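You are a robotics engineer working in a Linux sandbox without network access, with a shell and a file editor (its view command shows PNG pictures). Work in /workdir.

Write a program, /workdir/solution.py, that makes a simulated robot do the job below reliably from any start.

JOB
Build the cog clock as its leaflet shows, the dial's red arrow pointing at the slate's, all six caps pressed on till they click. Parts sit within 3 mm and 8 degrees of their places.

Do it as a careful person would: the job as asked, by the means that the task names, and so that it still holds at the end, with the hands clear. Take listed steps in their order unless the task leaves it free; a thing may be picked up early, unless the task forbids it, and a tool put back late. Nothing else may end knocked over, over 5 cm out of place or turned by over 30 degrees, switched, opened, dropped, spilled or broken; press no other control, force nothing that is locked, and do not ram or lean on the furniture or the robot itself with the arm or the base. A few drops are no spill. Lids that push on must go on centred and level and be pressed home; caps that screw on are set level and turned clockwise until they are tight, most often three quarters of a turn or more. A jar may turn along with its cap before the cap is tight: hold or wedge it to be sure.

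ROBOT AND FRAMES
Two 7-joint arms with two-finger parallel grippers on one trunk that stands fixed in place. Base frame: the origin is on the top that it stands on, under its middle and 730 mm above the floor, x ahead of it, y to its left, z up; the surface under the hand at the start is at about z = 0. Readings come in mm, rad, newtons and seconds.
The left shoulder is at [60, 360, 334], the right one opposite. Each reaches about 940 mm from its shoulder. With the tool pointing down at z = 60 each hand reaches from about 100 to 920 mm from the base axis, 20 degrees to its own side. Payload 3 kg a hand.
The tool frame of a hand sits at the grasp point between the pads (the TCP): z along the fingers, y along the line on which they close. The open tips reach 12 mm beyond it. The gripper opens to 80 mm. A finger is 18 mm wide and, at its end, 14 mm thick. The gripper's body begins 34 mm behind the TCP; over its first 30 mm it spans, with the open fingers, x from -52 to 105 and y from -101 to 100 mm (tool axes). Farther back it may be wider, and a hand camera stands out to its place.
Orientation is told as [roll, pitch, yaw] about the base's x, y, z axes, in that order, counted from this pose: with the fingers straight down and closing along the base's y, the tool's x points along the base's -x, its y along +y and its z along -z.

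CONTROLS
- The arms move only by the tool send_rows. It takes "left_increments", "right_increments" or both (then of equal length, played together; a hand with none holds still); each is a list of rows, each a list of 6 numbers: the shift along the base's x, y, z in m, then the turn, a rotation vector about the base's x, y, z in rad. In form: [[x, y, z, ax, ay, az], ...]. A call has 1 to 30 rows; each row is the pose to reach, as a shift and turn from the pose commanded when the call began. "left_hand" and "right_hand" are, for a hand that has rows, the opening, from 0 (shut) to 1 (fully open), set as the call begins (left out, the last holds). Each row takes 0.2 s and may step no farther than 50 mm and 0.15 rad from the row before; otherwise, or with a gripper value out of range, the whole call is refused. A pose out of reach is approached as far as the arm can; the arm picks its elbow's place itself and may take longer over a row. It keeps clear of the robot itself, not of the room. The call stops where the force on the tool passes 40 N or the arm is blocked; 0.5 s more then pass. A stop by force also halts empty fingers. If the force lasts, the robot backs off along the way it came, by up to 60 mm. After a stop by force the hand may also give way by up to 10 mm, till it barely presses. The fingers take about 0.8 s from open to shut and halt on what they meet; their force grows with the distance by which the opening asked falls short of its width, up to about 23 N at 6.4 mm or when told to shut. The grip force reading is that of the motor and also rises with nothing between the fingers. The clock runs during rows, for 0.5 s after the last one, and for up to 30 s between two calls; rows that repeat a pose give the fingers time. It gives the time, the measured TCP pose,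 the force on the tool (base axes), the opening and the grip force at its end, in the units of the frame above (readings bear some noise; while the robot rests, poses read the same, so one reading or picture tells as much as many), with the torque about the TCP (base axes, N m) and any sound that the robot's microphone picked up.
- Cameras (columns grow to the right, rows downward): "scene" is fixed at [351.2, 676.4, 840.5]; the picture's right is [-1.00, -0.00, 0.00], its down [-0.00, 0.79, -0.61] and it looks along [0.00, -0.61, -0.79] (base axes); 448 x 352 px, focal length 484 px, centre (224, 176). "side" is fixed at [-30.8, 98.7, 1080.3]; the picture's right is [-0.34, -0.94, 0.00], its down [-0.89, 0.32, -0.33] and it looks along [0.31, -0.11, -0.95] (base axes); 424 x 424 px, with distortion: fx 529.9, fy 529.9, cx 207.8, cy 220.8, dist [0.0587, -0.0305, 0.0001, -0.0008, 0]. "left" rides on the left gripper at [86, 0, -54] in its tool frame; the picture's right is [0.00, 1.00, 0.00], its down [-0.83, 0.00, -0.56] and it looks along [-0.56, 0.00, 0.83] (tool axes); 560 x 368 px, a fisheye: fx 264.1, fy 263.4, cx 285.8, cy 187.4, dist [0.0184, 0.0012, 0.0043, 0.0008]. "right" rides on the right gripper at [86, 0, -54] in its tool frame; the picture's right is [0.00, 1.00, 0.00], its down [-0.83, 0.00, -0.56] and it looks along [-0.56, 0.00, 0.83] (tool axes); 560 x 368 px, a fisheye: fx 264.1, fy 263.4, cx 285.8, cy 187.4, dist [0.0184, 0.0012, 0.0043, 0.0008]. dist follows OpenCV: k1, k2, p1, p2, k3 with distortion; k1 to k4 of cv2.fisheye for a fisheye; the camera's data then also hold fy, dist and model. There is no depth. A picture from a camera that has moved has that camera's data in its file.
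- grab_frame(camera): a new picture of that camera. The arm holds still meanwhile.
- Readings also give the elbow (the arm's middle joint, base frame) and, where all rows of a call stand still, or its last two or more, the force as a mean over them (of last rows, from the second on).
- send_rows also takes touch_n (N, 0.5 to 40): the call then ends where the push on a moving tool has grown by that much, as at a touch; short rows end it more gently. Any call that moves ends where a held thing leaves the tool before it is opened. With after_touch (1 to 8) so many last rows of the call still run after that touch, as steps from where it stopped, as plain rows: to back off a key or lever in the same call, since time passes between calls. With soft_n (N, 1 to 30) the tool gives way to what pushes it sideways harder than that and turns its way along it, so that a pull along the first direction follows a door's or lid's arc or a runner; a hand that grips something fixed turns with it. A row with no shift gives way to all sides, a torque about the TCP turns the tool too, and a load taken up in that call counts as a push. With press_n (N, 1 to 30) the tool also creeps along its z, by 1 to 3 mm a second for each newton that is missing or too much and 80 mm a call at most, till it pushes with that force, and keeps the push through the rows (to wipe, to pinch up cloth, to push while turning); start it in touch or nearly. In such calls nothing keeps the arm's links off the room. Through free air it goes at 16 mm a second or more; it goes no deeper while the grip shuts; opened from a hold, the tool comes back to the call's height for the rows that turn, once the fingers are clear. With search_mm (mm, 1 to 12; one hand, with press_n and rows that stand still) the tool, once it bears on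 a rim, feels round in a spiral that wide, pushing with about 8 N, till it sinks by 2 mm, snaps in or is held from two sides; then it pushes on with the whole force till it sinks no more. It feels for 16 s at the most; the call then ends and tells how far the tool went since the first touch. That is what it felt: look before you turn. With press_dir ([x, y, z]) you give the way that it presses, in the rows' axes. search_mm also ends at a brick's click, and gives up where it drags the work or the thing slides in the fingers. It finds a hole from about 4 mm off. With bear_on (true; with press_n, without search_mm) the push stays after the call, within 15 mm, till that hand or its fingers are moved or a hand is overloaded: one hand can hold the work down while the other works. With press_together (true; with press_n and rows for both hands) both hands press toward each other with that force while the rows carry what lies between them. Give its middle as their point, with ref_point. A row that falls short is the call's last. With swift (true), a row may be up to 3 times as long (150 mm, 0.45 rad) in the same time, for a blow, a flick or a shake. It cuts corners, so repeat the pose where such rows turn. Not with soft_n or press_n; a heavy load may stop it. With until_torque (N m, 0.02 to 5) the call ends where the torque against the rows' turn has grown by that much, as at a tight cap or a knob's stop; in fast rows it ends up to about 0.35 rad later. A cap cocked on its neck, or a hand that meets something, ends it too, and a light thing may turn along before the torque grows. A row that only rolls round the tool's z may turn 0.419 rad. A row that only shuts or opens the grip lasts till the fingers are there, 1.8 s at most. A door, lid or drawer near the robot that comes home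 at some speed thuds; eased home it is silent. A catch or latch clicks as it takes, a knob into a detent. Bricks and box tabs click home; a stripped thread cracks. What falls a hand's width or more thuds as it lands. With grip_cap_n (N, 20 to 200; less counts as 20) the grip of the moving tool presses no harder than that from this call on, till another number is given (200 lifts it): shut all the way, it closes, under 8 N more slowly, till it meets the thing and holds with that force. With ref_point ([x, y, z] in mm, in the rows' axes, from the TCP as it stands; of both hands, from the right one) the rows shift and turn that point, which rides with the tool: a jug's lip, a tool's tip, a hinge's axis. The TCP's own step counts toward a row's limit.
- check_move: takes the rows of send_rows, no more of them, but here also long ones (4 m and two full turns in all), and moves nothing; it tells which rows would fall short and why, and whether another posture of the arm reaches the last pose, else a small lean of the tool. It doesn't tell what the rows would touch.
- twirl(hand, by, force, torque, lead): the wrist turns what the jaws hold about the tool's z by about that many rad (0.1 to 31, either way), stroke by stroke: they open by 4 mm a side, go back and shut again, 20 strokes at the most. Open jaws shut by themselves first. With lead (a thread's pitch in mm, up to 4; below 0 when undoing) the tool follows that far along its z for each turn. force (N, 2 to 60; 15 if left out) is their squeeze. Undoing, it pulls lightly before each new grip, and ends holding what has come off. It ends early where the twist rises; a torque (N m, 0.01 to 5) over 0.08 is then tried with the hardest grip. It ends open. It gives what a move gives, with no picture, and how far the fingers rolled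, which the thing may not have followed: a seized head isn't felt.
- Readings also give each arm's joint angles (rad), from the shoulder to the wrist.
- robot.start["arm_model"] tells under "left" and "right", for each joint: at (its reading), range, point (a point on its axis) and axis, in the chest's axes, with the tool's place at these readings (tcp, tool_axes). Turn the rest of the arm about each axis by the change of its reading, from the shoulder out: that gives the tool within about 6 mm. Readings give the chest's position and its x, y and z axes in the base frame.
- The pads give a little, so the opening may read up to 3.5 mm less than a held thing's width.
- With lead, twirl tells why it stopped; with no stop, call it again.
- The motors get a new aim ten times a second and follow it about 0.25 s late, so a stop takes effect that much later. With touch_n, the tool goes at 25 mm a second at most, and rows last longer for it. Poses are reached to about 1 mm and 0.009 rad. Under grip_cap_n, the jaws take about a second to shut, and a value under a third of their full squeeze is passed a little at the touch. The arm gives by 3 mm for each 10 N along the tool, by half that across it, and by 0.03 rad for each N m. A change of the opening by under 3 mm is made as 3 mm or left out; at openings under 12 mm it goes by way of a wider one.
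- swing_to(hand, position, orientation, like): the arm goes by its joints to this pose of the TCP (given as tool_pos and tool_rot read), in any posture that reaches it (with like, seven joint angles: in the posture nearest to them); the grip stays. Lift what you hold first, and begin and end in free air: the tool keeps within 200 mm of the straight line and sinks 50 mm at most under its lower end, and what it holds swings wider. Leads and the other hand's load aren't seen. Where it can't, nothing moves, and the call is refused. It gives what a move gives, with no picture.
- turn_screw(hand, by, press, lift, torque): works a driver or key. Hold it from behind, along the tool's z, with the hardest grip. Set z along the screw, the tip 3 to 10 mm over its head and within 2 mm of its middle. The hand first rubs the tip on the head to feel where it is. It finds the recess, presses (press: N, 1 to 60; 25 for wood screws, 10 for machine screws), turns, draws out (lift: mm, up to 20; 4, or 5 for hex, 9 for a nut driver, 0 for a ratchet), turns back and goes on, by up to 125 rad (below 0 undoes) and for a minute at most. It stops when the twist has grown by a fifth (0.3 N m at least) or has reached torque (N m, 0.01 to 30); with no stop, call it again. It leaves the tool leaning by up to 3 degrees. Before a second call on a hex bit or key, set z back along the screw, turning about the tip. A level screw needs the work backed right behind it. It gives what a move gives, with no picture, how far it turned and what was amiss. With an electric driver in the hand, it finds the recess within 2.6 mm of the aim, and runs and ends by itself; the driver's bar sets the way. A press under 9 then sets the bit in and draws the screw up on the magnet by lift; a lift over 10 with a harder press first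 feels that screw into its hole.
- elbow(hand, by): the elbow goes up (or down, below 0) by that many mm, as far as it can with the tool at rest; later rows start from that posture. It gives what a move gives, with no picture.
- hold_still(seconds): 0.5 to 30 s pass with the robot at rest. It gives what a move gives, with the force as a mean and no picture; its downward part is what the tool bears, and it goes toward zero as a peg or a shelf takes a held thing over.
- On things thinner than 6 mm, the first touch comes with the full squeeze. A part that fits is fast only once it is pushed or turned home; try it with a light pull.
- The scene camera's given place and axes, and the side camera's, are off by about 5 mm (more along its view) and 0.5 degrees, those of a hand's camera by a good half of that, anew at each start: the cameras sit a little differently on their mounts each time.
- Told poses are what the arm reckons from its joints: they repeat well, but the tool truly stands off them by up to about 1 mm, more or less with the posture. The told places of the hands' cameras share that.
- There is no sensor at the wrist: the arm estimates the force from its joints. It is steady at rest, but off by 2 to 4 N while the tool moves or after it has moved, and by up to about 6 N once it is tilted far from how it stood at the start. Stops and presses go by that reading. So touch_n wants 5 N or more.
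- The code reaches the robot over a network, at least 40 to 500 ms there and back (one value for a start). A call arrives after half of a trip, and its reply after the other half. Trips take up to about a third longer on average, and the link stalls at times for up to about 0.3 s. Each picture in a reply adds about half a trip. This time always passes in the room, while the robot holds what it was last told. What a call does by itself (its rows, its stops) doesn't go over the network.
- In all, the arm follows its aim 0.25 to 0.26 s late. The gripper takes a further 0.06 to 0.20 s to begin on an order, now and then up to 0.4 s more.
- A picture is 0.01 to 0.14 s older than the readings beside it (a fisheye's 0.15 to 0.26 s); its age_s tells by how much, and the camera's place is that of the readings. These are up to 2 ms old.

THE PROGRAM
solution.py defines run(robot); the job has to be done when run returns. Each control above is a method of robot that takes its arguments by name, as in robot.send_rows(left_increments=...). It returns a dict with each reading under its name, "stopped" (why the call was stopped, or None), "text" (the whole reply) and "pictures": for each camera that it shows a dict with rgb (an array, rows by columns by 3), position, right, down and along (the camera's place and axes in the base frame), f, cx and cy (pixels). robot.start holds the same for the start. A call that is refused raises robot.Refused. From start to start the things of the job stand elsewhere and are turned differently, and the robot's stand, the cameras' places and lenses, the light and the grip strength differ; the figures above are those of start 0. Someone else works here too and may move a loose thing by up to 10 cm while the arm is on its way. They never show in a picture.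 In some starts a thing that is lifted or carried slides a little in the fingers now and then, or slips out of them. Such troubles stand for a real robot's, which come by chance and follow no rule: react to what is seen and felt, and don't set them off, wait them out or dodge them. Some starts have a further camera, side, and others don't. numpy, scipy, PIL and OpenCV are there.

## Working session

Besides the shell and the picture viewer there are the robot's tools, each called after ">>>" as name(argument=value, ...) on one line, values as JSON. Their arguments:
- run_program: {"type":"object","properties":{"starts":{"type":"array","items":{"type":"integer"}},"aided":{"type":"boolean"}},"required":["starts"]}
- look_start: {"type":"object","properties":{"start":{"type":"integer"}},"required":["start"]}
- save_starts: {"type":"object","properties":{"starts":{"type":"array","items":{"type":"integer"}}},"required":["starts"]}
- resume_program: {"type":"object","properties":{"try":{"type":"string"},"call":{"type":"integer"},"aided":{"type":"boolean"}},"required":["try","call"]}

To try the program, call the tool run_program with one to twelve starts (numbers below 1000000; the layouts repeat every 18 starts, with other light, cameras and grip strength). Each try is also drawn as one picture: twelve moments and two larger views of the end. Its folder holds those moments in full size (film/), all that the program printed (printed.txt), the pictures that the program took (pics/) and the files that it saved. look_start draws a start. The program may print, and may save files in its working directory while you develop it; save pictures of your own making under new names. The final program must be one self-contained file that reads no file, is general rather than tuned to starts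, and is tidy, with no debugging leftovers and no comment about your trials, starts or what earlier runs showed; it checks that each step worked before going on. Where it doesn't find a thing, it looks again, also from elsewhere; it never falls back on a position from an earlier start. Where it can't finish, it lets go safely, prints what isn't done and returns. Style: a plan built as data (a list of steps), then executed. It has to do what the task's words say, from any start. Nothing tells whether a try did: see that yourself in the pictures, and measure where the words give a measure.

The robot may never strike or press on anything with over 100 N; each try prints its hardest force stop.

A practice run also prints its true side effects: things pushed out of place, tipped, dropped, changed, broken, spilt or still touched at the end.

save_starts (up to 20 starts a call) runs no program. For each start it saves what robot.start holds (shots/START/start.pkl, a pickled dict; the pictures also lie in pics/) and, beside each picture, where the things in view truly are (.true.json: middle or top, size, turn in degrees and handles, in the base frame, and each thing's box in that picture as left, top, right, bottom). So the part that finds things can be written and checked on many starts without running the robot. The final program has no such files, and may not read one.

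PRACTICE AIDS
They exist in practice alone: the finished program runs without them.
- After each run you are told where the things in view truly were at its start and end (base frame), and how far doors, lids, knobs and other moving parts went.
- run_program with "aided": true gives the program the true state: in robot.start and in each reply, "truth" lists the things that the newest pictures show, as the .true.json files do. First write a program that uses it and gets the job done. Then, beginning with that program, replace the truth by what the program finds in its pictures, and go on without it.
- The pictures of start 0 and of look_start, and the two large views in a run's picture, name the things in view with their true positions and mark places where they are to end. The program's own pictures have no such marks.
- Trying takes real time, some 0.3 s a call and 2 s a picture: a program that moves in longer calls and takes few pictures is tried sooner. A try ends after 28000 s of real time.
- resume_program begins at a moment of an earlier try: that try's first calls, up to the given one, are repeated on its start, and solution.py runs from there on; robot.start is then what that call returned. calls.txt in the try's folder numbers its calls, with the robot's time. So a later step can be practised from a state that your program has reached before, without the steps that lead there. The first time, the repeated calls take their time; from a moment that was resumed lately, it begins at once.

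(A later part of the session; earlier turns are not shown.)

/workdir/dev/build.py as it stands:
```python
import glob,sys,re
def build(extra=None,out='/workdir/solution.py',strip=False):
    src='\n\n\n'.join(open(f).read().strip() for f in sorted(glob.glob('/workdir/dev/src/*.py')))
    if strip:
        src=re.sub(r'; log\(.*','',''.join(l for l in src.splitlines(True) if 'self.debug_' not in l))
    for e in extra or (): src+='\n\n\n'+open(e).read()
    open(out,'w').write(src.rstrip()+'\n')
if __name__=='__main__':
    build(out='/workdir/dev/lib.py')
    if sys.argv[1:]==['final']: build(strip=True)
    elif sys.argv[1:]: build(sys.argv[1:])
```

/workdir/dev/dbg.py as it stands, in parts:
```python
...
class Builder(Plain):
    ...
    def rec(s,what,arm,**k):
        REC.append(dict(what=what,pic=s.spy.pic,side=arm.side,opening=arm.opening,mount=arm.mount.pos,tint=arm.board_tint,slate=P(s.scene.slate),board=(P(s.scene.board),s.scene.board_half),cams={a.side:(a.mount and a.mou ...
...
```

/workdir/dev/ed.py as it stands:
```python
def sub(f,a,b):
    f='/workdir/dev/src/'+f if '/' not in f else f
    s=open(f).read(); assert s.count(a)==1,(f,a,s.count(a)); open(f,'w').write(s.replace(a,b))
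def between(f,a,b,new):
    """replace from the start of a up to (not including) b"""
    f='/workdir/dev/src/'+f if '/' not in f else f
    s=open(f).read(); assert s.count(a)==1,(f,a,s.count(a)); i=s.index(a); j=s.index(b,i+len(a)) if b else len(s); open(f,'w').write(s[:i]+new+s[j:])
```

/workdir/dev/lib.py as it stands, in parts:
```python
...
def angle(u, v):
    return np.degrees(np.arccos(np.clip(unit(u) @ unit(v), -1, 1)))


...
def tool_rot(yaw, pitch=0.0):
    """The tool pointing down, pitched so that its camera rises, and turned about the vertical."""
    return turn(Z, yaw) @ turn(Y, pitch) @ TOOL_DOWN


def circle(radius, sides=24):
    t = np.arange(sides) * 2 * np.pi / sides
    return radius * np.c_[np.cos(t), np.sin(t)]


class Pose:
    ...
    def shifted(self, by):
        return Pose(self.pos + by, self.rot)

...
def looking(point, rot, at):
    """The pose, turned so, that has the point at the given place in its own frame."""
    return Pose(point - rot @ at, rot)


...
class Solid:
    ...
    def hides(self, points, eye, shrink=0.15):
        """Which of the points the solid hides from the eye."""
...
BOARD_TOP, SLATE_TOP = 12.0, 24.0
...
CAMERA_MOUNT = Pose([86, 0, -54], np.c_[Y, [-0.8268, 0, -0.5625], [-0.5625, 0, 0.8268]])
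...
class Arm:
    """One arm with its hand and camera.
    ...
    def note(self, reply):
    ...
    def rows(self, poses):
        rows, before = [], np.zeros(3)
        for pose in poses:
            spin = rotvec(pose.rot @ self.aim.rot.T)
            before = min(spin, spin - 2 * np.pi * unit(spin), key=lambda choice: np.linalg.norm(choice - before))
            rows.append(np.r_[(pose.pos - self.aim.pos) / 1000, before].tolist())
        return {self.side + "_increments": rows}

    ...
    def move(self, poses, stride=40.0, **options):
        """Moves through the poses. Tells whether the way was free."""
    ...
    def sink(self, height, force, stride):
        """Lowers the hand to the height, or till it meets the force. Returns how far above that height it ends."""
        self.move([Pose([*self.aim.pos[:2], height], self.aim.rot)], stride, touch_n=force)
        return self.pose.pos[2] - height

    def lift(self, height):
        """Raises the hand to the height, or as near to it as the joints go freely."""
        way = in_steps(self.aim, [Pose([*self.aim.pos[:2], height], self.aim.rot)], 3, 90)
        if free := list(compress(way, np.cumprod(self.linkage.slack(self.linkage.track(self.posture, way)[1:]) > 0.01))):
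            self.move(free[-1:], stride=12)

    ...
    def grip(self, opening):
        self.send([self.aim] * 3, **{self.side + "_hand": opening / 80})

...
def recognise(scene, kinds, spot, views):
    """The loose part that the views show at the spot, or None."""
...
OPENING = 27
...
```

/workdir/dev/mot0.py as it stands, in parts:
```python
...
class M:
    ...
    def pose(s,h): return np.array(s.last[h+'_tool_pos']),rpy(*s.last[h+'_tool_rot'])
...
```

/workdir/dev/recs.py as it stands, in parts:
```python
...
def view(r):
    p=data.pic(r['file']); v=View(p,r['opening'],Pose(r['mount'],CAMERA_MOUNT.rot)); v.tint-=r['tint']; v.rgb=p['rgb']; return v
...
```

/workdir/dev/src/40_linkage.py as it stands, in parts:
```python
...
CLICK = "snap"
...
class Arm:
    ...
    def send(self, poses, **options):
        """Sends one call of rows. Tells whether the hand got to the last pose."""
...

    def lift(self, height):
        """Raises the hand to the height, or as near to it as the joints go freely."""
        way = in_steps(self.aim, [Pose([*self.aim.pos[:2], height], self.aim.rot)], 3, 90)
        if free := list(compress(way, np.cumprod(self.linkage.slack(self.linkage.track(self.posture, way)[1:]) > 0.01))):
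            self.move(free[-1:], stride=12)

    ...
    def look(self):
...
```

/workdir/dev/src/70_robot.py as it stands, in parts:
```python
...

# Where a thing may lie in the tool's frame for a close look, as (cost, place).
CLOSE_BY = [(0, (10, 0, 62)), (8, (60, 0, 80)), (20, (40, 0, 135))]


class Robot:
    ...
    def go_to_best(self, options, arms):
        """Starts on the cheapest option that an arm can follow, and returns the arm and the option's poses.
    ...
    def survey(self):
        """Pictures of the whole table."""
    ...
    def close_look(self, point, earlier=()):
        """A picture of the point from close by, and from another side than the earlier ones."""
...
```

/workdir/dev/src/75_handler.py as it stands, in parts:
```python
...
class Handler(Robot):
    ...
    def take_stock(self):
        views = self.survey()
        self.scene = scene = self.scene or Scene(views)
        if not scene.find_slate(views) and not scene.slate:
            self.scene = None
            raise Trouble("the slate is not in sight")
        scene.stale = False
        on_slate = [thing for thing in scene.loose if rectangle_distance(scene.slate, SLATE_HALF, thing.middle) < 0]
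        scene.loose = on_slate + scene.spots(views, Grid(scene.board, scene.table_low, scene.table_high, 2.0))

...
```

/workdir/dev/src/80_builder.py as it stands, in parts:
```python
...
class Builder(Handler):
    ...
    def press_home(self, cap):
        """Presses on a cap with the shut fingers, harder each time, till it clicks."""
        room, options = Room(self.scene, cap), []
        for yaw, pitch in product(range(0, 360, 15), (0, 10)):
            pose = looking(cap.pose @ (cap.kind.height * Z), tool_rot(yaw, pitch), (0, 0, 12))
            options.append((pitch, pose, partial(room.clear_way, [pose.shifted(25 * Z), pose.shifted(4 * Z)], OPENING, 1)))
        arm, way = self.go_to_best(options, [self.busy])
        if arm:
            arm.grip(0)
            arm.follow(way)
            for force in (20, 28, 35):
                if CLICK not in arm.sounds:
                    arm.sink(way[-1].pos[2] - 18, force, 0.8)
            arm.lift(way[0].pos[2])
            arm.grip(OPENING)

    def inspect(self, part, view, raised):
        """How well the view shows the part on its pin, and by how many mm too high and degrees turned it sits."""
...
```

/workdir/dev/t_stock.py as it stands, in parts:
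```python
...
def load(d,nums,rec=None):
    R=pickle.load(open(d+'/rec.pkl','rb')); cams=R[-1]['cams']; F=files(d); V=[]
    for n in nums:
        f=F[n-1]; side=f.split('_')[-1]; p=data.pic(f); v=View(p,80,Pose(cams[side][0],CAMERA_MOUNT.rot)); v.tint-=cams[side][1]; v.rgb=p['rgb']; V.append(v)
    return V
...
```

>>> resume_program(try="038_start375", call=563, aided=true)

```text
start 375: the program ran to its end; ended at 845 s after 19 calls; force stops 0; side effects: none; picture: runs/039_start375/film.png
truly, at the start (base frame, mm): slate plaque middle [375.0, 34.0, 52.0], turned -172.0 degrees; big brass wheel middle [450.0, 310.0, 18.0], turned -90.0 degrees; copper wheel middle [485.0, 209.0, 18.0], turned -29.0 degrees; short spacer middle [206.0, 217.0, 17.0], turned 42.0 degrees; big steel wheel middle [476.0, -333.0, 18.0], turned -107.0 degrees; teal wheel middle [442.0, -197.0, 18.0], turned 170.0 degrees; short spacer middle [282.0, 384.0, 8.0], turned -179.0 degrees; small brass wheel middle [363.0, 234.0, 18.0], turned 143.0 degrees; middle spacer middle [244.0, 303.0, 22.0], turned -13.0 degrees; tall spacer middle [287.0, 229.0, 27.0], turned 86.0 degrees; clock dial middle [335.0, -292.0, 18.0], turned -90.0 degrees; hour hand middle [195.0, -309.0, 17.0], turned 113.0 degrees; minute hand middle [98.0, -118.0, 5.0], turned 149.0 degrees; pearl cap middle [200.0, 152.0, 18.0], turned 175.0 degrees; pearl cap middle [197.0, -175.0, 18.0], turned -68.0 degrees; pearl cap middle [254.0, 245.0, 18.0], turned 73.0 degrees
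truly, at the end (base frame, mm): slate plaque middle [376.0, 33.0, 52.0], turned -172.0 degrees; big brass wheel middle [443.0, 11.0, 30.0], turned -53.0 degrees; copper wheel middle [448.0, 67.0, 40.0], turned -28.0 degrees; short spacer middle [448.0, 67.0, 29.0], turned 153.0 degrees; big steel wheel middle [310.0, 58.0, 30.0], turned -173.0 degrees; teal wheel middle [301.0, 5.0, 40.0], turned -174.0 degrees; short spacer middle [301.0, 6.0, 29.0], turned 32.0 degrees; small brass wheel middle [333.0, -25.0, 50.0], turned -173.0 degrees; middle spacer middle [333.0, -25.0, 34.0], turned -66.0 degrees; tall spacer middle [376.0, 33.0, 39.0], turned 86.0 degrees; clock dial middle [335.0, -292.0, 18.0], turned -90.0 degrees; hour hand middle [195.0, -309.0, 17.0], turned 113.0 degrees; minute hand middle [98.0, -118.0, 5.0], turned 149.0 degrees; pearl cap middle [200.0, 152.0, 18.0], turned 175.0 degrees; pearl cap middle [197.0, -175.0, 18.0], turned -68.0 degrees; pearl cap middle [443.0, 12.0, 44.0], turned 81.0 degrees
[443.9  11.2  86. ] 27.0
before [('big brass', [443.0, 12.0, 30.0], 0), ('pearl cap', [200.0, 152.0, 18.0], 0), ('pearl cap', [197.0, -175.0, 18.0], 0), ('pearl cap', [443.0, 12.0, 44.0], 0)]
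8 [444.   11.   61.6] [0.2, -0.5, 0.8] 
after [('big brass', [443.0, 12.0, 30.0], 0), ('pearl cap', [200.0, 152.0, 18.0], 0), ('pearl cap', [197.0, -175.0, 18.0], 0), ('pearl cap', [443.0, 12.0, 44.0], 0)]
20 [443.6  10.6  61.6] [0.8, 0.5, 2.3] 
after [('big brass', [443.0, 12.0, 30.0], 0), ('pearl cap', [200.0, 152.0, 18.0], 0), ('pearl cap', [197.0, -175.0, 18.0], 0), ('pearl cap', [443.0, 12.0, 44.0], 0)]
28 [443.8  10.5  61.6] [-0.1, 0.3, 0.4] 
after [('big brass', [443.0, 12.0, 30.0], 0), ('pearl cap', [200.0, 152.0, 18.0], 0), ('pearl cap', [197.0, -175.0, 18.0], 0), ('pearl cap', [443.0, 12.0, 44.0], 0)]
35 [443.7  10.6  61.4] [-8.2, 5.5, 27.8] 
after [('big brass', [443.0, 11.0, 30.0], 0), ('pearl cap', [200.0, 152.0, 18.0], 0), ('pearl cap', [197.0, -175.0, 18.0], 0), ('pearl cap', [443.0, 12.0, 44.0], 0)]
```

```bash
cd /workdir; cat > dev/x_cap.py <<'E'


def run(robot):
    def caps(tag):
        t = robot.grab_frame(camera="left").get("truth") or []
        print(tag, [(x["centre"], x.get("tilt"), x.get("foot_top_z")) for x in t if "cap" in x["name"] and x["centre"][0] > 400])
    arm = Arm(robot, "left")
    print(arm.pose.pos, arm.opening)
    caps("before")
    if arm.opening < 5:
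        for force in (5, 8, 11, 14, 17, 20, 28):
            arm.sounds = ""
            arm.sink(50, force, 0.4)
            print(force, arm.pose.pos.round(1), arm.sounds)
            arm.lift(68)
            caps("after")
        return
    arm.sink(53.5, 8, 2)
    arm.grip(0)
    print("held", arm.pose.pos.round(1), arm.opening)
    for force in (5, 8):
        arm.sounds = ""
        arm.move([arm.aim.shifted(6 * Z)], 0.5, touch_n=force)
        print("pull", force, arm.pose.pos.round(1), arm.opening, arm.sounds)
        caps("after")
    arm.grip(OPENING)
    arm.lift(80)
    caps("end")
E
python dev/build.py dev/x_cap.py
```

```text
(no output)
```

>>> resume_program(try="038_start375", call=563, aided=true)

```text
start 375: the program ran to its end; ended at 819 s after 10 calls; force stops 0; side effects: none; picture: runs/040_start375/film.png
truly, at the start (base frame, mm): slate plaque middle [375.0, 34.0, 52.0], turned -172.0 degrees; big brass wheel middle [450.0, 310.0, 18.0], turned -90.0 degrees; copper wheel middle [485.0, 209.0, 18.0], turned -29.0 degrees; short spacer middle [206.0, 217.0, 17.0], turned 42.0 degrees; big steel wheel middle [476.0, -333.0, 18.0], turned -107.0 degrees; teal wheel middle [442.0, -197.0, 18.0], turned 170.0 degrees; short spacer middle [282.0, 384.0, 8.0], turned -179.0 degrees; small brass wheel middle [363.0, 234.0, 18.0], turned 143.0 degrees; middle spacer middle [244.0, 303.0, 22.0], turned -13.0 degrees; tall spacer middle [287.0, 229.0, 27.0], turned 86.0 degrees; clock dial middle [335.0, -292.0, 18.0], turned -90.0 degrees; hour hand middle [195.0, -309.0, 17.0], turned 113.0 degrees; minute hand middle [98.0, -118.0, 5.0], turned 149.0 degrees; pearl cap middle [200.0, 152.0, 18.0], turned 175.0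 degrees; pearl cap middle [197.0, -175.0, 18.0], turned -68.0 degrees; pearl cap middle [254.0, 245.0, 18.0], turned 73.0 degrees
truly, at the end (base frame, mm): slate plaque middle [376.0, 33.0, 52.0], turned -173.0 degrees; big brass wheel middle [443.0, 11.0, 30.0], turned -53.0 degrees; copper wheel middle [448.0, 66.0, 40.0], turned -28.0 degrees; short spacer middle [448.0, 66.0, 29.0], turned 153.0 degrees; big steel wheel middle [310.0, 58.0, 30.0], turned -173.0 degrees; teal wheel middle [301.0, 5.0, 40.0], turned -174.0 degrees; short spacer middle [301.0, 5.0, 29.0], turned 32.0 degrees; small brass wheel middle [333.0, -26.0, 50.0], turned -173.0 degrees; middle spacer middle [333.0, -26.0, 34.0], turned -66.0 degrees; tall spacer middle [376.0, 32.0, 39.0], turned 86.0 degrees; clock dial middle [335.0, -292.0, 18.0], turned -90.0 degrees; hour hand middle [195.0, -309.0, 17.0], turned 113.0 degrees; minute hand middle [98.0, -118.0, 5.0], turned 149.0 degrees; pearl cap middle [200.0, 152.0, 18.0], turned 175.0 degrees; pearl cap middle [197.0, -175.0, 18.0], turned -68.0 degrees; pearl cap middle [443.0, 11.0, 44.0], turned 85.0 degrees
[443.9  11.2  86. ] 27.0
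before [([443.0, 12.0, 44.0], 0, [38.0, 50.0])]
held [443.2  11.5  53.3] 14.8
pull 5 [443.1  11.5  53.4] 14.8 
after [([443.0, 11.0, 44.0], 0, [38.0, 50.0])]
pull 8 [443.3  11.4  53.4] 14.8 
after [([443.0, 11.0, 44.0], 0, [38.0, 50.0])]
end [([443.0, 11.0, 44.0], 0, [38.0, 50.0])]
```

>>> resume_program(try="038_start375", call=560, aided=true)

```text
start 375: the program ran to its end; ended at 858 s after 24 calls; force stops 1, the hardest at 40 N; side effects: none; picture: runs/041_start375/film.png
truly, at the start (base frame, mm): slate plaque middle [375.0, 34.0, 52.0], turned -172.0 degrees; big brass wheel middle [450.0, 310.0, 18.0], turned -90.0 degrees; copper wheel middle [485.0, 209.0, 18.0], turned -29.0 degrees; short spacer middle [206.0, 217.0, 17.0], turned 42.0 degrees; big steel wheel middle [476.0, -333.0, 18.0], turned -107.0 degrees; teal wheel middle [442.0, -197.0, 18.0], turned 170.0 degrees; short spacer middle [282.0, 384.0, 8.0], turned -179.0 degrees; small brass wheel middle [363.0, 234.0, 18.0], turned 143.0 degrees; middle spacer middle [244.0, 303.0, 22.0], turned -13.0 degrees; tall spacer middle [287.0, 229.0, 27.0], turned 86.0 degrees; clock dial middle [335.0, -292.0, 18.0], turned -90.0 degrees; hour hand middle [195.0, -309.0, 17.0], turned 113.0 degrees; minute hand middle [98.0, -118.0, 5.0], turned 149.0 degrees; pearl cap middle [200.0, 152.0, 18.0], turned 175.0 degrees; pearl cap middle [197.0, -175.0, 18.0], turned -68.0 degrees; pearl cap middle [254.0, 245.0, 18.0], turned 73.0 degrees
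truly, at the end (base frame, mm): slate plaque middle [376.0, 33.0, 52.0], turned -172.0 degrees; big brass wheel middle [444.0, 11.0, 30.0], turned -53.0 degrees; copper wheel middle [448.0, 66.0, 40.0], turned -28.0 degrees; short spacer middle [448.0, 66.0, 29.0], turned 153.0 degrees; big steel wheel middle [310.0, 58.0, 30.0], turned -173.0 degrees; teal wheel middle [301.0, 5.0, 40.0], turned -174.0 degrees; short spacer middle [301.0, 5.0, 29.0], turned 32.0 degrees; small brass wheel middle [333.0, -26.0, 50.0], turned -173.0 degrees; middle spacer middle [333.0, -26.0, 34.0], turned -66.0 degrees; tall spacer middle [376.0, 33.0, 39.0], turned 86.0 degrees; clock dial middle [335.0, -292.0, 18.0], turned -90.0 degrees; hour hand middle [195.0, -309.0, 17.0], turned 113.0 degrees; minute hand middle [98.0, -118.0, 5.0], turned 149.0 degrees; pearl cap middle [200.0, 152.0, 18.0], turned 175.0 degrees; pearl cap middle [197.0, -175.0, 18.0], turned -68.0 degrees; pearl cap middle [444.0, 11.0, 44.0], turned 81.0 degrees
[443.6  11.4  66.6] 0.0
before [([443.0, 12.0, 44.0], 0, [38.0, 50.0])]
5 [443.7  11.3  61.8] 
after [([443.0, 12.0, 44.0], 0, [38.0, 50.0])]
8 [444.   11.   61.9] 
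after [([443.0, 12.0, 44.0], 0, [38.0, 50.0])]
11 [443.8  10.5  61.7] 
after [([443.0, 12.0, 44.0], 0, [38.0, 50.0])]
14 [443.7  10.7  61.6] 
after [([443.0, 12.0, 44.0], 0, [38.0, 50.0])]
17 [443.5  10.5  61.6] : snap
after [([443.0, 12.0, 44.0], 0, [38.0, 50.0])]
20 [443.6  10.2  61.5] 
after [([443.0, 12.0, 44.0], 0, [38.0, 50.0])]
28 [443.8  11.   62.2] 
after [([444.0, 11.0, 44.0], 0, [38.0, 50.0])]
```

```bash
cd /workdir; cat dev/dbg.py | head -90; python - <<'E'
import pickle,glob,collections,numpy as np
C=collections.Counter()
for f in sorted(glob.glob('/workdir/runs/0[23]*/rec.pkl')):
    try: R=pickle.load(open(f,'rb'))
    except Exception as e: continue
    seq=collections.OrderedDict()
    for r in R:
        for t in r.get('truth') or []:
            if t['name']=='pearl cap' and t['centre'][2]>38 and r['what']=='confirm':
                k=(round(t['centre'][0]/25),round(t['centre'][1]/25),round(t['centre'][2]/10))
                s=seq.setdefault(k,[])
                if not s or s[-1]!=t['centre'][2]: s.append(t['centre'][2])
    for s in seq.values(): C[tuple(s)]+=1
print(sorted(C.items()))
E
```

```text
import time,pickle
LOG=open('log.txt','w')
def log(*a): print(*a,file=LOG,flush=True)
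REC=[]
P=lambda p:(p.pos,p.rot)
def r1(v): return np.round(v,1).tolist()
class Spy:
    def __init__(s,robot): s.r=robot; s.start=robot.start; s.Refused=robot.Refused; s.truth=[]; s.n=0; s.pic=0; s.seen={}; s.touched=set(); s.t=0
    def watch(s):
        for t in s.truth:
            k=t['name']
            if 'cap' in k or 'short' in k or any(n in k for n in s.touched): continue
            if k in s.seen and np.linalg.norm(np.subtract(t['centre'],s.seen[k]))>6: log('  MOVED',s.n,k,s.seen[k],t['centre'],'hand passed at',r1(min((boxes_gaps(hand_boxes(o),(p.inv@s.seen[k])[None])[0] for p,o in TRAIL),default=0)))
            s.seen[k]=t['centre']
    def __getattr__(s,name):
        def call(**k):
            try: o=getattr(s.r,name)(**k)
            except s.Refused as e: s.n+=1; log('  #',s.n,name,'REFUSED',str(e)[:200]); raise
            s.n+=1; s.t=o.get('time',s.t)
            if name=='grab_frame': s.truth=o.get('truth') or []; s.pic+=1; s.watch()
            side='left' if 'left_increments' in k or k.get('hand')=='left' else 'right'
            opts={a:b for a,b in k.items() if 'increments' not in a and a not in('position','orientation','like','press_dir')}
            if name=='check_move':
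                if 'fall short' in o['text']: log('  #',s.n,'check',o['text'][o['text'].index('(row'):][:90].replace('\n',' '))
            elif name!='grab_frame' and (o.get('stopped') or 'heard' in o['text']):
                log('  #',s.n,name,opts,r1(o[side+'_tool_pos']),'F',r1(o[side+'_contact_force']),'w',o[side+'_gripper_width'],(o.get('stopped') or '').split('; the commanded')[0].replace('the force on the tool changed by as much as was asked','touch').split(': ',1)[-1][:150],[l for l in o['text'].split('\n') if 'heard' in l] or '')
            if name=='swing_to' and np.abs(np.subtract(o[side+'_joint angles'],k['like'])).max()>0.35: log('  #',s.n,'swing off',r1(o[side+'_joint angles']),r1(k['like']))
            return o
        return call
_note=Arm.note
TRAIL=[]
def note(arm,reply):
    try: _note(arm,reply)
    finally:
        B=arm.linkage.balls(arm.posture[None])[0]; g=(solids_gap(POST,B)-Linkage.RADII); h=solids_gap(POST,arm.pose@hand_points(27)).min()
        q,sl=arm.linkage.solve([arm.pose]); d=np.linalg.norm(arm.linkage.balls(q)[0][:2].mean(0)-B[:2].mean(0))
        if d>140 and reply.get('time',0)>7 and abs(d-getattr(arm,'dev',0))>25: log('  ELBOW',arm.side,round(d),r1(arm.pose.pos),r1(arm.posture))
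        if d<=140 or abs(d-getattr(arm,'dev',0))>25: arm.dev=d
        if min(g.min(),h)<4: log('  NEAR POST',arm.side,r1(g),r1(h),r1(arm.posture))
Arm.note=note
_send=Arm.send
MOVES=[]
def send(arm,poses,**k):
    TRAIL.extend((p,round(arm.opening)) for p in in_steps(arm.aim,poses,10,5)); del TRAIL[:-600]; q,a=arm.posture,arm.aim
    try: return _send(arm,poses,**k)
    finally:
        if not all(a.near(p,30,10) for p in poses): MOVES.append((arm.robot.n,arm.side,q,[P(p) for p in [a,*poses]],arm.posture,P(arm.pose))); pickle.dump(MOVES,open('moves.pkl','wb'))
Arm.send=send
Plain=Builder
class Builder(Plain):
    def __init__(s,robot): s.spy=Spy(robot); super().__init__(s.spy)
    def carry_out(s,step):
        log('STEP',s.spy.n,step.part,step.pin,f't {s.spy.t:.0f} cpu {time.process_time():.0f}'); s.step=step
        try: super().carry_out(step)
        except Stuck as e: log('FAILED',e); raise
    def retire(s):
        super().retire(); log('END',s.spy.n,f'p{s.spy.pic} t {s.spy.t:.0f} cpu {time.process_time():.0f}')
    def true(s,kind,mid):
        T=[t for t in s.spy.truth if kind.name in t['name']]
        t=min(T,key=lambda t:np.linalg.norm(mid-t['centre']),default=None)
        return t if t and np.linalg.norm(mid-t['centre'])<25 else None
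    def err(s,kind,pose):
        m=pose@((kind.hull.min(0)+kind.hull.max(0))/2); t=s.true(kind,m)
        return f"e{r1(m-t['centre'])} tilt {pose.tilt:.0f}/{t['tilt']} ey {wrap(pose.yaw-t['yaw'],kind.period) if kind.period else 0:.1f}" if t else f"tilt {pose.tilt:.0f}"
    def examine(s,spot,kinds):
        t=time.process_time(); p=super().examine(spot,kinds)
        log(' examine',s.spy.n,f'p{s.spy.pic}',r1(spot.middle),spot.spread,'->',p and (p.kind.name,r1(p.middle),s.err(p.kind,p.pose)),f'{time.process_time()-t:.0f}s')
        s.rec('examine',s.busy,kinds=[k.name for k in kinds],middle=spot.middle,spread=spot.spread,found=p and (p.kind.name,P(p.pose))); return p
    def take_stock(s):
        super().take_stock(); log(' stock',s.spy.n,len(s.scene.loose),'slate',r1(s.scene.slate.pos),round(s.scene.slate.yaw,1))
    def take(s,part,options):
        t=time.process_time(); options=list(options); s.spy.touched.add(part.kind.name); s.tk=''
        arm=super().take(part,options)
        log(' take',s.spy.n,part.kind.name,len(options),arm and (arm.side,arm.opening,'hub',r1(arm.load.middle),'tilt',round(180-arm.pose.tilt),'yaw',round(bearing(-arm.pose.rot[:,0])),'j',r1(arm.posture[1:4])),s.tk,f'{time.process_time()-t:.0f}s'); return arm
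    def debug_take(s,arm,part,fit):
        s.tk=f'p{s.spy.pic} sh{fit.share:.2f} d{r1((fit.pose.pos-part.pose.pos)@arm.pose.rot)[:2]}'; s.rec('take',arm,part=(part.kind.name,P(part.pose)))
        if fit.share<0.3: log('  pre-grasp',s.tk)
    def push(s,part):
        t=time.process_time(); r=super().push(part); log(' push',s.spy.n,part.kind.name,r1(part.middle),r and (s.busy.side,r1(s.pushed_from[-1].pos),'tilt',round(180-s.busy.pose.tilt),'to',r1(s.scene.loose[-1].middle)),f'{time.process_time()-t:.0f}s'); return r
    def put_aside(s,arm):
        load=arm.load; super().put_aside(arm); log(' aside',s.spy.n,r1(s.scene.loose[-1].middle),'tilt',round(load.carried(arm.pose).pose.tilt))
    def debug_load(s,arm,view,firm,slid,fit):
        s.rec('load',arm); k=arm.load.kind; was=view.tool@arm.load.pose
        d=lambda f:f"sh{f.share:.2f} net{f.net:.0f} d{r1((f.pose@k.core-was@k.core)@view.tool.rot)} r{r1(np.degrees(rotvec(f.pose.rot@was.rot.T))@view.tool.rot)[1:]}"
        log('  load',s.spy.n,f'p{s.spy.pic}','firm',d(firm),s.err(k,fit.pose),'| SLID '+d(slid) if fit is slid else f'| {slid.net-firm.net:.0f}')
    def debug_slate(s,view,fit):
        log('  slate',f"sh{fit.share:.2f} d{r1(fit.pose.pos-s.scene.slate.pos)} yaw {fit.pose.yaw:.1f} tilt {fit.pose.tilt:.1f}")
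    def debug_brink(s,arm,end,nudge): s.br=(nudge,r1(((arm.pose.pos-end.pos)*(X+Y))@end.rot)[:2])
    def debug_entry(s,arm,end,brink,ok):
        log('  entry',s.spy.n,ok,'nudge,brink',*s.br,'at',r1(((arm.pose.pos-end.pos)*(X+Y))@end.rot)[:2],'depth',r1(brink-arm.pose.pos[2]),arm.side); s.rec('push',arm,ok=ok,end=P(end),at=P(arm.pose))
[((42.0,), 2), ((44.0, 42.0), 23), ((54.0, 52.0), 20), ((62.0,), 2), ((64.0,), 2), ((64.0, 62.0), 5), ((92.0,), 7)]
```

```bash
cd /workdir; cat > dev/x_cap.py <<'E'


def run(robot):
    def caps(tag):
        t = robot.grab_frame(camera="left").get("truth") or []
        print(tag, [(x["centre"], x.get("tilt"), x.get("foot_top_z")) for x in t if "cap" in x["name"] and x["centre"][0] > 400])
    arm = Arm(robot, "left")
    print(arm.pose.pos, arm.opening, arm.pose.tilt, arm.pose.yaw)
    arm.sink(50, 8, 0.8)
    for force in (28,):
        arm.sounds = ""
        r = robot.send_rows(**arm.rows([arm.aim] * 12), press_n=force)
        arm.note(r)
        print(force, arm.pose.pos.round(1), r["left_contact_force"], r["stopped"], arm.sounds)
        arm.lift(68)
        caps("after")
E
python dev/build.py dev/x_cap.py; grep -h "heard: snap" runs/03[78]*/log.txt | awk '{print $5}' | sort | uniq -c; grep -A12 "cap centre" runs/038_start218/log.txt | cut -c1-170
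```

```text
    100 20}
      7 28}
STEP 975 cap centre t 1321 cpu 124
 examine 990 p121 [77.1, 59.2, 5.0] 10 -> ('cap', [78.2, 59.8, 6.0], 'tilt 0') 2s
  NEAR POST left [102.7, 116.4, 12.7, 70.6, 6.7, 70.4, 45.9, 18.2] -4.5 [1.4, 0.3, 0.1, 2.8, 1.2, 0.4, 0.2]
  NEAR POST left [102.7, 116.4, 12.7, 70.7, 6.7, 70.4, 45.9, 18.2] -4.4 [1.4, 0.3, 0.1, 2.8, 1.2, 0.4, 0.2]
  NEAR POST left [133.5, 148.0, 37.6, 85.8, 9.0, 77.7, 51.3, 17.8] -4.8 [1.4, 0.2, 0.1, 2.8, 1.1, 0.5, 0.4]
 take 1003 cap 96 ('left', 14.7, 'hub', [0.4, 0.0, 11.4], 'tilt', 25, 'yaw', 0, 'j', [0.2, 0.1, 2.8]) p122 sh0.86 d[-0.3, 0.0] 1s
  load 1007 p123 firm sh0.59 net25 d[-0.6, -0.1, -0.0] r[-0.0, 0.0] tilt 0 | -4
  slate sh0.89 d[0.3, -0.4, 0.8] yaw 7.5 tilt 0.2
  entry 1011 True nudge,brink (0, 0) [-0.8, -0.2] at [-0.4, -0.3] depth 5.1 left
  seated 1014 1.3 
  slate sh0.91 d[0.1, -0.5, 0.7] yaw 7.5 tilt 0.2
  confirm 1015 p124 sh0.75 d[0.1, 0.3, 2.0] dyaw 0.0 tilt 0
  slate sh0.83 d[0.7, 1.0, 1.1] yaw 7.5 tilt 0.1
```

>>> resume_program(try="038_start375", call=560, aided=true)

```text
start 375: the program ran to its end; ended at 803 s after 4 calls; force stops 0; side effects: clock cap2 is still touched; picture: runs/042_start375/film.png
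truly, at the start (base frame, mm): slate plaque middle [375.0, 34.0, 52.0], turned -172.0 degrees; big brass wheel middle [450.0, 310.0, 18.0], turned -90.0 degrees; copper wheel middle [485.0, 209.0, 18.0], turned -29.0 degrees; short spacer middle [206.0, 217.0, 17.0], turned 42.0 degrees; big steel wheel middle [476.0, -333.0, 18.0], turned -107.0 degrees; teal wheel middle [442.0, -197.0, 18.0], turned 170.0 degrees; short spacer middle [282.0, 384.0, 8.0], turned -179.0 degrees; small brass wheel middle [363.0, 234.0, 18.0], turned 143.0 degrees; middle spacer middle [244.0, 303.0, 22.0], turned -13.0 degrees; tall spacer middle [287.0, 229.0, 27.0], turned 86.0 degrees; clock dial middle [335.0, -292.0, 18.0], turned -90.0 degrees; hour hand middle [195.0, -309.0, 17.0], turned 113.0 degrees; minute hand middle [98.0, -118.0, 5.0], turned 149.0 degrees; pearl cap middle [200.0, 152.0, 18.0], turned 175.0 degrees; pearl cap middle [197.0, -175.0, 18.0], turned -68.0 degrees; pearl cap middle [254.0, 245.0, 18.0], turned 73.0 degrees
truly, at the end (base frame, mm): slate plaque middle [375.0, 33.0, 52.0], turned -172.0 degrees; big brass wheel middle [443.0, 12.0, 30.0], turned -53.0 degrees; copper wheel middle [448.0, 67.0, 40.0], turned -28.0 degrees; short spacer middle [448.0, 67.0, 29.0], turned 153.0 degrees; big steel wheel middle [310.0, 59.0, 30.0], turned -173.0 degrees; teal wheel middle [300.0, 6.0, 40.0], turned -174.0 degrees; short spacer middle [300.0, 6.0, 29.0], turned 32.0 degrees; small brass wheel middle [333.0, -25.0, 50.0], turned -173.0 degrees; middle spacer middle [333.0, -25.0, 34.0], turned -66.0 degrees; tall spacer middle [376.0, 33.0, 39.0], turned 86.0 degrees; clock dial middle [335.0, -292.0, 18.0], turned -90.0 degrees; hour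 hand middle [195.0, -309.0, 17.0], turned 113.0 degrees; minute hand middle [98.0, -118.0, 5.0], turned 149.0 degrees; pearl cap middle [200.0, 152.0, 18.0], turned 175.0 degrees; pearl cap middle [197.0, -175.0, 18.0], turned -68.0 degrees; pearl cap middle [443.0, 12.0, 42.0], turned 81.0 degrees
[443.6  11.4  66.6] 0.0 179.83794307659193 104.98815500232293
28 [444.3  10.7  60.4] [-5.9, 6.2, 27.9] None : snap
after [([443.0, 12.0, 42.0], 0, [36.0, 48.0])]
```

```bash
cd /workdir; cat dev/src/55_recognition.py | sed -n 1,73p; sed -n 120,207p dev/src/60_room.py; grep -n "close_look" dev/src/*.py dev/*.py | grep -v lib.py
```

```text
# ---------------------------------------------------------------- telling parts and their poses


def resting_turns(kind):
    """The rotations at which the round body of a part may rest on level ground."""
    if kind in DISCS:
        yaws = np.arange(0, kind.period, 12) if kind.family == "wheel" else [0]
        return [turn(Z, yaw) @ turn(X, flip) for yaw in yaws for flip in (0, 180)]
    lying = [turn(Z, yaw) @ turn(X, 90) for yaw in range(0, 360 if kind.family == "cap" else 180, 20)]
    return [np.eye(3), *lying] + [turn(X, 180)] * (kind.family == "cap")


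def settled(kind, rot, middle, ground):
    """The pose at which a part, turned so and with its hub over the middle, touches the ground."""
    pose = Pose(middle - rot @ kind.core, rot)
    hull = pose @ kind.hull
    return pose.shifted(Z * np.max(ground(hull) - hull[:, 2]))


def part_fit(kind, pose, views, ways, blockers=(), play=0.8, doubt=0.0):
    return Fit(kind.shape, pose, views, ways, blockers, None if kind.family == "dial" else kind.colour, play, doubt)


def body_fits(scene, kind, spot, views):
    """The best fits of a part without its blade: flat on each level nearby, or leaning on a step between two."""
    middle = spot.middle
    around = middle + np.c_[np.vstack([circle(kind.reach + 6), circle(spot.spread)]), np.zeros(48)]
    levels, uphill = np.unique(scene.ground(around)), (around - middle).T @ scene.ground(around)
    body = replace(kind, shape=hub(kind.hub, kind.height), hull=drum(kind.hub, 0, kind.height)) if kind.family == "hand" else kind
    flat = [(settled(body, rot, middle, lambda _: level), FLAT, 0.02 * (rot[2, 2] < 0.9))
            for level in levels for rot in resting_turns(kind)]
    leans = [turn(np.cross(uphill, Z), degrees) for degrees in ((10, 20) if kind in DISCS else (15, 30, 45)) if len(levels) > 1]
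    leaning = [(settled(body, lean @ rot, middle, lambda _: level), FREE, 0.05)
               for level in levels[:-1] for lean in leans for rot in resting_turns(kind) if rot[2, 2] > 0 or kind in SMALL]
    fits = [part_fit(body, pose, views, ways, scene.blockers(), doubt=doubt).seek(spot.spread)
            for pose, ways, doubt in flat + leaning]
    return best((fit.refine(4, 3, 3, 2).judge() for fit in best(fits, 12)), 4)


def spun_fits(kind, fit):
    """The best fits of a dial or hand among all its turns about the axis that a fit has found."""
    flips = [np.eye(3)] + [turn(X, 180)] * (kind.family == "hand")
    poses = [fit.pose.turned(fit.pose.rot @ turn(Z, yaw) @ flip @ fit.pose.rot.T, fit.pose @ kind.core)
             for yaw in range(0, 360, 6) for flip in flips]
    fits = best((part_fit(kind, pose, fit.views[-1:], fit.ways, fit.blockers).judge(2.5) for pose in poses), 3)
    return [part_fit(kind, spun.pose, fit.views, fit.ways, fit.blockers, doubt=fit.doubt).refine(5, 4, 3, 2).judge()
            for spun in fits]


def convincing(kind, fit):
    return fit.share > (0.27 if kind.colour.dark else 0.38)


def recognise(scene, kinds, spot, views):
    """The loose part that the views show at the spot, or None."""
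    found = []
    for kind in scene.unseated(kinds):
        fits = body_fits(scene, kind, spot, views)
        if kind.period == 360:
            fits = [spun for fit in fits[:2] for spun in spun_fits(kind, fit)]
        fits += [part_fit(kind, fit.pose, views, FREE, fit.blockers, doubt=0.05).refine(5, 4, 3, 3, 2, 2).judge()
                 for fit in best(fits, 3)]
        for fit in fits:
            part = Part(kind, fit.pose)
            apart = all(np.linalg.norm(part.middle - other.middle) > 8 for other in scene.built)
            sunk = np.max(scene.ground(part.hull, -4) - part.hull[:, 2], initial=0)
            if convincing(kind, fit) and apart and sunk < 4:
                found.append((fit.net, part.carried(Pose(sunk * Z))))
    return max(found, key=lambda entry: entry[0])[1].head_up() if found else None


    """
    hand, balls = placed(poses, hand_points(OPENING)), arm.linkage.balls(postures)
    points, radii = np.hstack([hand, balls]), np.r_[[0] * hand.shape[1], Linkage.RADII]
    other = arm.linkage.points[0] * [1, -1, 1]
    shoulder = np.linalg.norm(np.maximum(np.abs(points - other) - 70 * Y, 0), axis=2) - 58 - radii - 14
    post = solids_gap(POST, points) - radii - 14
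    kept = np.interp(hand[..., 2], (10, 45, 150, 200), (88, 101, 101, 90))
    berth = np.hypot(hand[..., 0] - 60, np.abs(hand[..., 1]) - 360) - kept
    return np.hstack([shoulder, np.maximum(post, 0.3 * post), berth, 2 * solids_gap(PEDESTALS, hand) - 14,
                      solids_gap(PEDESTALS, balls[:, 4:]) - Linkage.RADII[4:]]).min(axis=1)


def within_reach(arm, room, postures):
    """Whether the arm, passing these postures, keeps its elbow up and stays off its limits, the robot's body and the walls.

    It may leave a tight place, but not go farther into it.
    """
    poses, slack, swivel = arm.linkage.poses(postures), arm.linkage.slack(postures), np.abs(postures[:, 2])
    body = body_gaps(arm, poses, postures)
    walls = room.wall_gaps(poses, arm.linkage.balls(postures)) if room else [np.inf]
    return (slack.min() >= np.clip(slack[0] - 0.003, 0, SLACK) and swivel.max() < max(0.9, swivel[0] + 0.2)
            and min(body) > min(5, body[0]) - 2 and min(walls) > min(6, walls[0]) - 2)


def strain(arm, room, poses):
    """For each pose: a cost that grows as the arm nears its limits, a straight wrist, the robot or the walls; infinite past them.

    Reaching round behind the post costs, too.
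    """
    postures, slack = arm.linkage.solve(poses)
    body, walls = body_gaps(arm, poses, postures), room.wall_gaps(poses, arm.linkage.balls(postures))
    cost = (np.interp(slack, (0, 0.12, 0.28), (100, 19, 0)) + np.interp(postures[:, 5], (0.2, 0.45), (15, 0))
            + np.interp(body, (-8, 4, 20), (100, 16, 0)) + np.interp(postures[:, 0], (1.5, 1.7), (0, 100))
            + np.maximum(30 - walls, 0))
    return np.where((slack > SLACK) & (body > -8) & (walls > 8), cost, np.inf)


def between(*postures):
    """The postures passed while the joints go evenly from one to the next."""
    return np.vstack([np.linspace(a, b, int(np.abs(b - a).max() / 0.1) + 2) for a, b in zip(postures, postures[1:])])


def crossings(arm, goal):
    """Ways to the goal as the joints would swing: directly, with both ends drawn away from the robot, and by the middle."""
    leave, enter = (pose.shifted(X * max(0, np.interp(pose.pos[1] * SIDES[arm.side], (130, 300), (300, 380)) - pose.pos[0]))
                    for pose in (arm.aim, goal))
    end, first, last, middle = arm.linkage.solve([goal, leave, enter, Pose([400, 100 * SIDES[arm.side], 220], TOOL_DOWN)])[0]
    first[6] = arm.posture[6] + wrap(first[6] - arm.posture[6], 2 * np.pi)
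    middle[6] = (first[6] + last[6]) / 2
    routes = [(arm.aim, [arm.posture, end], goal), (leave, [first, last], enter), (leave, [first, middle, last], enter)]
    for start, via, finish in routes:
        yield [arm.aim, *in_steps(arm.aim, [start, *arm.linkage.poses(between(*via))[1:-1], finish, goal], 50, 10)]


def low_ways(arm, room, goal, then):
    """Free ways to the goal and on, each as low as it can be: up to some height, by a ramp or straight, across, and down."""
    for across, (rise, slope) in product(crossings(arm, goal), ((15, 0.5), (15, 100), (0, 0.3))):
        run = np.cumsum([0] + [np.linalg.norm((b.pos - a.pos)[:2]) for a, b in zip(across, across[1:])])
        line = np.linspace(arm.aim.pos[2], goal.pos[2], len(across))
        ceiling = np.minimum(line[0] + rise + slope * (run + 3), line[-1] + 15 + max(slope, 0.5) * (run[-1] - run + 3))
        for floor in [0] + [height for height in (50, 70, 90, 110, 130, 160, 200, 260) if height > line.min()]:
            way = [Pose([*pose.pos[:2], z], pose.rot) for pose, z in zip(across, np.minimum(np.maximum(line, floor), ceiling))]
            if room is None or room.passable(arm, way):
                if within_reach(arm, room, arm.linkage.track(arm.posture, in_steps(arm.aim, [*way, goal, *then], 40, 10))):
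                    yield way
                    break


def ways_up(arm, room, pose, posture):
    """Free ways from the pose and posture up to where the arm can swing to its gate, each with the posture that it ends in.

    Last come those that leave it to the robot to get round its own post, unless the elbow could meet a wall meanwhile.
    """
    climb, roundabout = max(ALOFT - pose.pos[2], 0), []
    tops = [pose.shifted(share * (GATES[arm.side].pos - pose.pos) * (X + Y) + climb * Z) for share in (0, 0.2, 0.4, 0.6, 0.8)]
    costs, gate = strain(arm, room, tops) + 2 * np.arange(len(tops)), arm.linkage.solve([GATES[arm.side]])[0][0]
    for i, rise in product(np.argsort(costs), (15, 45, ALOFT, 0)):
        start, corner = (pose.shifted(min(height, rise, climb) * Z) for height in (15, ALOFT))
        way = [start, *in_steps(start, [corner, tops[i]], 40, 10)]
        if np.isfinite(costs[i]) and (i or rise == 15):
            postures = arm.linkage.track(posture, way)
            if within_reach(arm, room, postures) and room.passable(arm, way):
                if within_reach(arm, room, between(postures[-1], gate)):
                    yield way, postures[-1]
                else:
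                    roundabout.append((way, postures[-1]))
    if solids_gap(room.solids, arm.linkage.points[1]) > Linkage.ELBOW_REACH:
        yield from roundabout
dev/src/70_robot.py:120:    def close_look(self, point, earlier=()):
dev/src/75_handler.py:23:        first = self.close_look(spot.middle)
dev/src/75_handler.py:24:        views = [first, self.close_look(spot.middle, [first])]
dev/src/80_builder.py:172:                share, high, turned = max((share, high, turned), self.inspect(part, self.close_look(part.middle, [view]), raised))
dev/gather.py:22:                vs.append(r.close_look(spot.middle,vs)); rec.append((robot.pics[-1],r.busy.side,r.busy.opening))
```

```bash
cd /workdir; cp -r dev/src dev/src_038; cat > /tmp/e.py <<'E'
from ed import *
sub('70_robot.py','''# Where a thing may lie in the tool's frame for a close look, as (cost, place).
CLOSE_BY = [(0, (10, 0, 62)), (8, (60, 0, 80)), (20, (40, 0, 135))]
''','''# Where a thing may lie in the tool's frame for a close look or a wide one, as (cost, place).
CLOSE_BY = [(0, (10, 0, 62)), (8, (60, 0, 80)), (20, (40, 0, 135))]
FROM_AFAR = [(0, (-60, 0, 170)), (10, (-100, 0, 240))]
''')
between('70_robot.py','    def close_look(self, point, earlier=()):',None,'''    def corner_looks(self):
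        """Pictures of the table's corners, of which the survey shows little."""
        low, high = self.scene.table_low + (200, 90), self.scene.table_high - (110, 90)
        corners = [self.scene.board @ [x, y, -BOARD_TOP] for y in (low[1], high[1]) for x in (low[0], high[0])]
        return [view for corner in corners for view in self.look_at(corner, FROM_AFAR)]

    def look_at(self, point, places, earlier=()):
        """A list of one picture of the point, from another side than the earlier ones; empty if no hand can look there."""
        room, blockers, options = self.room(), self.scene.blockers(), []
        around = point + np.c_[circle(9, 6), [-3] * 6]
        for yaw, pitch, (cost, at) in product(range(0, 360, 20), (0, 25, 48), places):
            pose = looking(point, tool_rot(yaw, pitch), at)
            eye = pose @ CAMERA_MOUNT.pos
            alike = sum(max(0, 50 - angle(eye - point, view.pose.pos - point)) for view in earlier)
            hidden = sum(solid.hides(frame.inv @ around, frame.inv @ eye).mean() for solid, frame in blockers[:10])
            options.append((cost + 0.15 * pitch + alike + 40 * hidden, pose, partial(room.clear_way, [pose], 80, 10)))
        arm, _ = self.go_to_best(options, self.arms)
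        if arm and arm.opening < 60:
            arm.grip(80)
        return [arm.look()] if arm else []
''')
sub('75_handler.py','''        views = self.survey()
''','''        views = self.survey() + (self.corner_looks() if self.scene else [])
''')
sub('75_handler.py','''        first = self.close_look(spot.middle)
        views = [first, self.close_look(spot.middle, [first])]
        part = recognise(self.scene, kinds, spot, views)
''','''        first = self.look_at(spot.middle, CLOSE_BY)
        part = recognise(self.scene, kinds, spot, first + self.look_at(spot.middle, CLOSE_BY, first)) if first else None
''')
sub('80_builder.py','''                share, high, turned = max((share, high, turned), self.inspect(part, self.close_look(part.middle, [view]), raised))
''','''                for other in self.look_at(part.middle, CLOSE_BY, [view]):
                    share, high, turned = max((share, high, turned), self.inspect(part, other, raised))
''')
sub('80_builder.py','''            for force in (20, 28, 35):
                if CLICK not in arm.sounds:
                    arm.sink(way[-1].pos[2] - 18, force, 0.8)
            arm.lift(way[0].pos[2])
''','''            for force in (24, 30):
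                if CLICK not in arm.sounds:
                    arm.bear_down(force)
            if CLICK not in arm.sounds:
                arm.sink(arm.aim.pos[2] - 12, 35, 0.8)
            arm.lift(way[0].pos[2])
''')
sub('40_linkage.py','''    def lift(self, height):''','''    def bear_down(self, force):
        """Pushes down with the force and keeps the push up, so that what snaps in also goes all the way home."""
        self.send([self.aim] * 14, press_n=force, press_dir=[0, 0, -1])

    def lift(self, height):''')
E
PYTHONPATH=/workdir/dev python /tmp/e.py; cat > dev/x_cap.py <<'E'


def run(robot):
    def caps(tag):
        t = robot.grab_frame(camera="left").get("truth") or []
        print(tag, [(x["centre"], x.get("tilt"), x.get("foot_top_z")) for x in t if "cap" in x["name"] and x["centre"][0] > 400])
    arm = Arm(robot, "left")
    _n = arm.note
    def note(r):
        _n(r); print(arm.pose.pos.round(1), r["left_contact_force"], r["stopped"], arm.sounds, r["text"][:400].replace("\n", " | ") if "press" in r["text"][:400] else "")
    arm.note = note
    for force in (10, 24, 30):
        arm.bear_down(force)
    arm.sink(arm.aim.pos[2] - 12, 35, 0.8)
    arm.lift(87)
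    arm.grip(OPENING)
    caps("after")
E
python dev/build.py dev/x_cap.py
```

```text
(no output)
```

>>> resume_program(try="038_start375", call=560, aided=true)

```text
start 375: the program ran to its end; ended at 811 s after 7 calls; force stops 1, the hardest at 42 N; side effects: none; picture: runs/043_start375/film.png
truly, at the start (base frame, mm): slate plaque middle [375.0, 34.0, 52.0], turned -172.0 degrees; big brass wheel middle [450.0, 310.0, 18.0], turned -90.0 degrees; copper wheel middle [485.0, 209.0, 18.0], turned -29.0 degrees; short spacer middle [206.0, 217.0, 17.0], turned 42.0 degrees; big steel wheel middle [476.0, -333.0, 18.0], turned -107.0 degrees; teal wheel middle [442.0, -197.0, 18.0], turned 170.0 degrees; short spacer middle [282.0, 384.0, 8.0], turned -179.0 degrees; small brass wheel middle [363.0, 234.0, 18.0], turned 143.0 degrees; middle spacer middle [244.0, 303.0, 22.0], turned -13.0 degrees; tall spacer middle [287.0, 229.0, 27.0], turned 86.0 degrees; clock dial middle [335.0, -292.0, 18.0], turned -90.0 degrees; hour hand middle [195.0, -309.0, 17.0], turned 113.0 degrees; minute hand middle [98.0, -118.0, 5.0], turned 149.0 degrees; pearl cap middle [200.0, 152.0, 18.0], turned 175.0 degrees; pearl cap middle [197.0, -175.0, 18.0], turned -68.0 degrees; pearl cap middle [254.0, 245.0, 18.0], turned 73.0 degrees
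truly, at the end (base frame, mm): slate plaque middle [376.0, 33.0, 52.0], turned -172.0 degrees; big brass wheel middle [443.0, 11.0, 30.0], turned -53.0 degrees; copper wheel middle [448.0, 66.0, 40.0], turned -28.0 degrees; short spacer middle [448.0, 66.0, 29.0], turned 153.0 degrees; big steel wheel middle [310.0, 58.0, 30.0], turned -173.0 degrees; teal wheel middle [301.0, 5.0, 40.0], turned -174.0 degrees; short spacer middle [301.0, 5.0, 29.0], turned 32.0 degrees; small brass wheel middle [333.0, -26.0, 50.0], turned -173.0 degrees; middle spacer middle [333.0, -26.0, 34.0], turned -66.0 degrees; tall spacer middle [376.0, 33.0, 39.0], turned 86.0 degrees; clock dial middle [335.0, -292.0, 18.0], turned -90.0 degrees; hour hand middle [195.0, -309.0, 17.0], turned 113.0 degrees; minute hand middle [98.0, -118.0, 5.0], turned 149.0 degrees; pearl cap middle [200.0, 152.0, 18.0], turned 175.0 degrees; pearl cap middle [197.0, -175.0, 18.0], turned -68.0 degrees; pearl cap middle [443.0, 12.0, 42.0], turned 81.0 degrees
[443.8  11.   61.4] [-0.5, 2.8, 10.0] None  
[444.2  10.6  60.3] [-4.2, 5.9, 24.1] None : snap 
[444.5  10.2  60.2] [-5.8, 5.9, 28.7] None : snap 
[445.   10.4  61.2] [0.4, 0.1, 0.8] stopped in row 6 (left hand): the force on the tool passed its limit at 42 N (the readings are from after the stop); the commanded pose is now the measured one : snap 
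[444.3   9.8  85.4] [0.0, 0.5, 0.1] None : snap 
[444.3   9.8  85.3] [0.1, 0.5, 0.1] None : snap 
after [([443.0, 12.0, 42.0], 0, [36.0, 48.0])]
```

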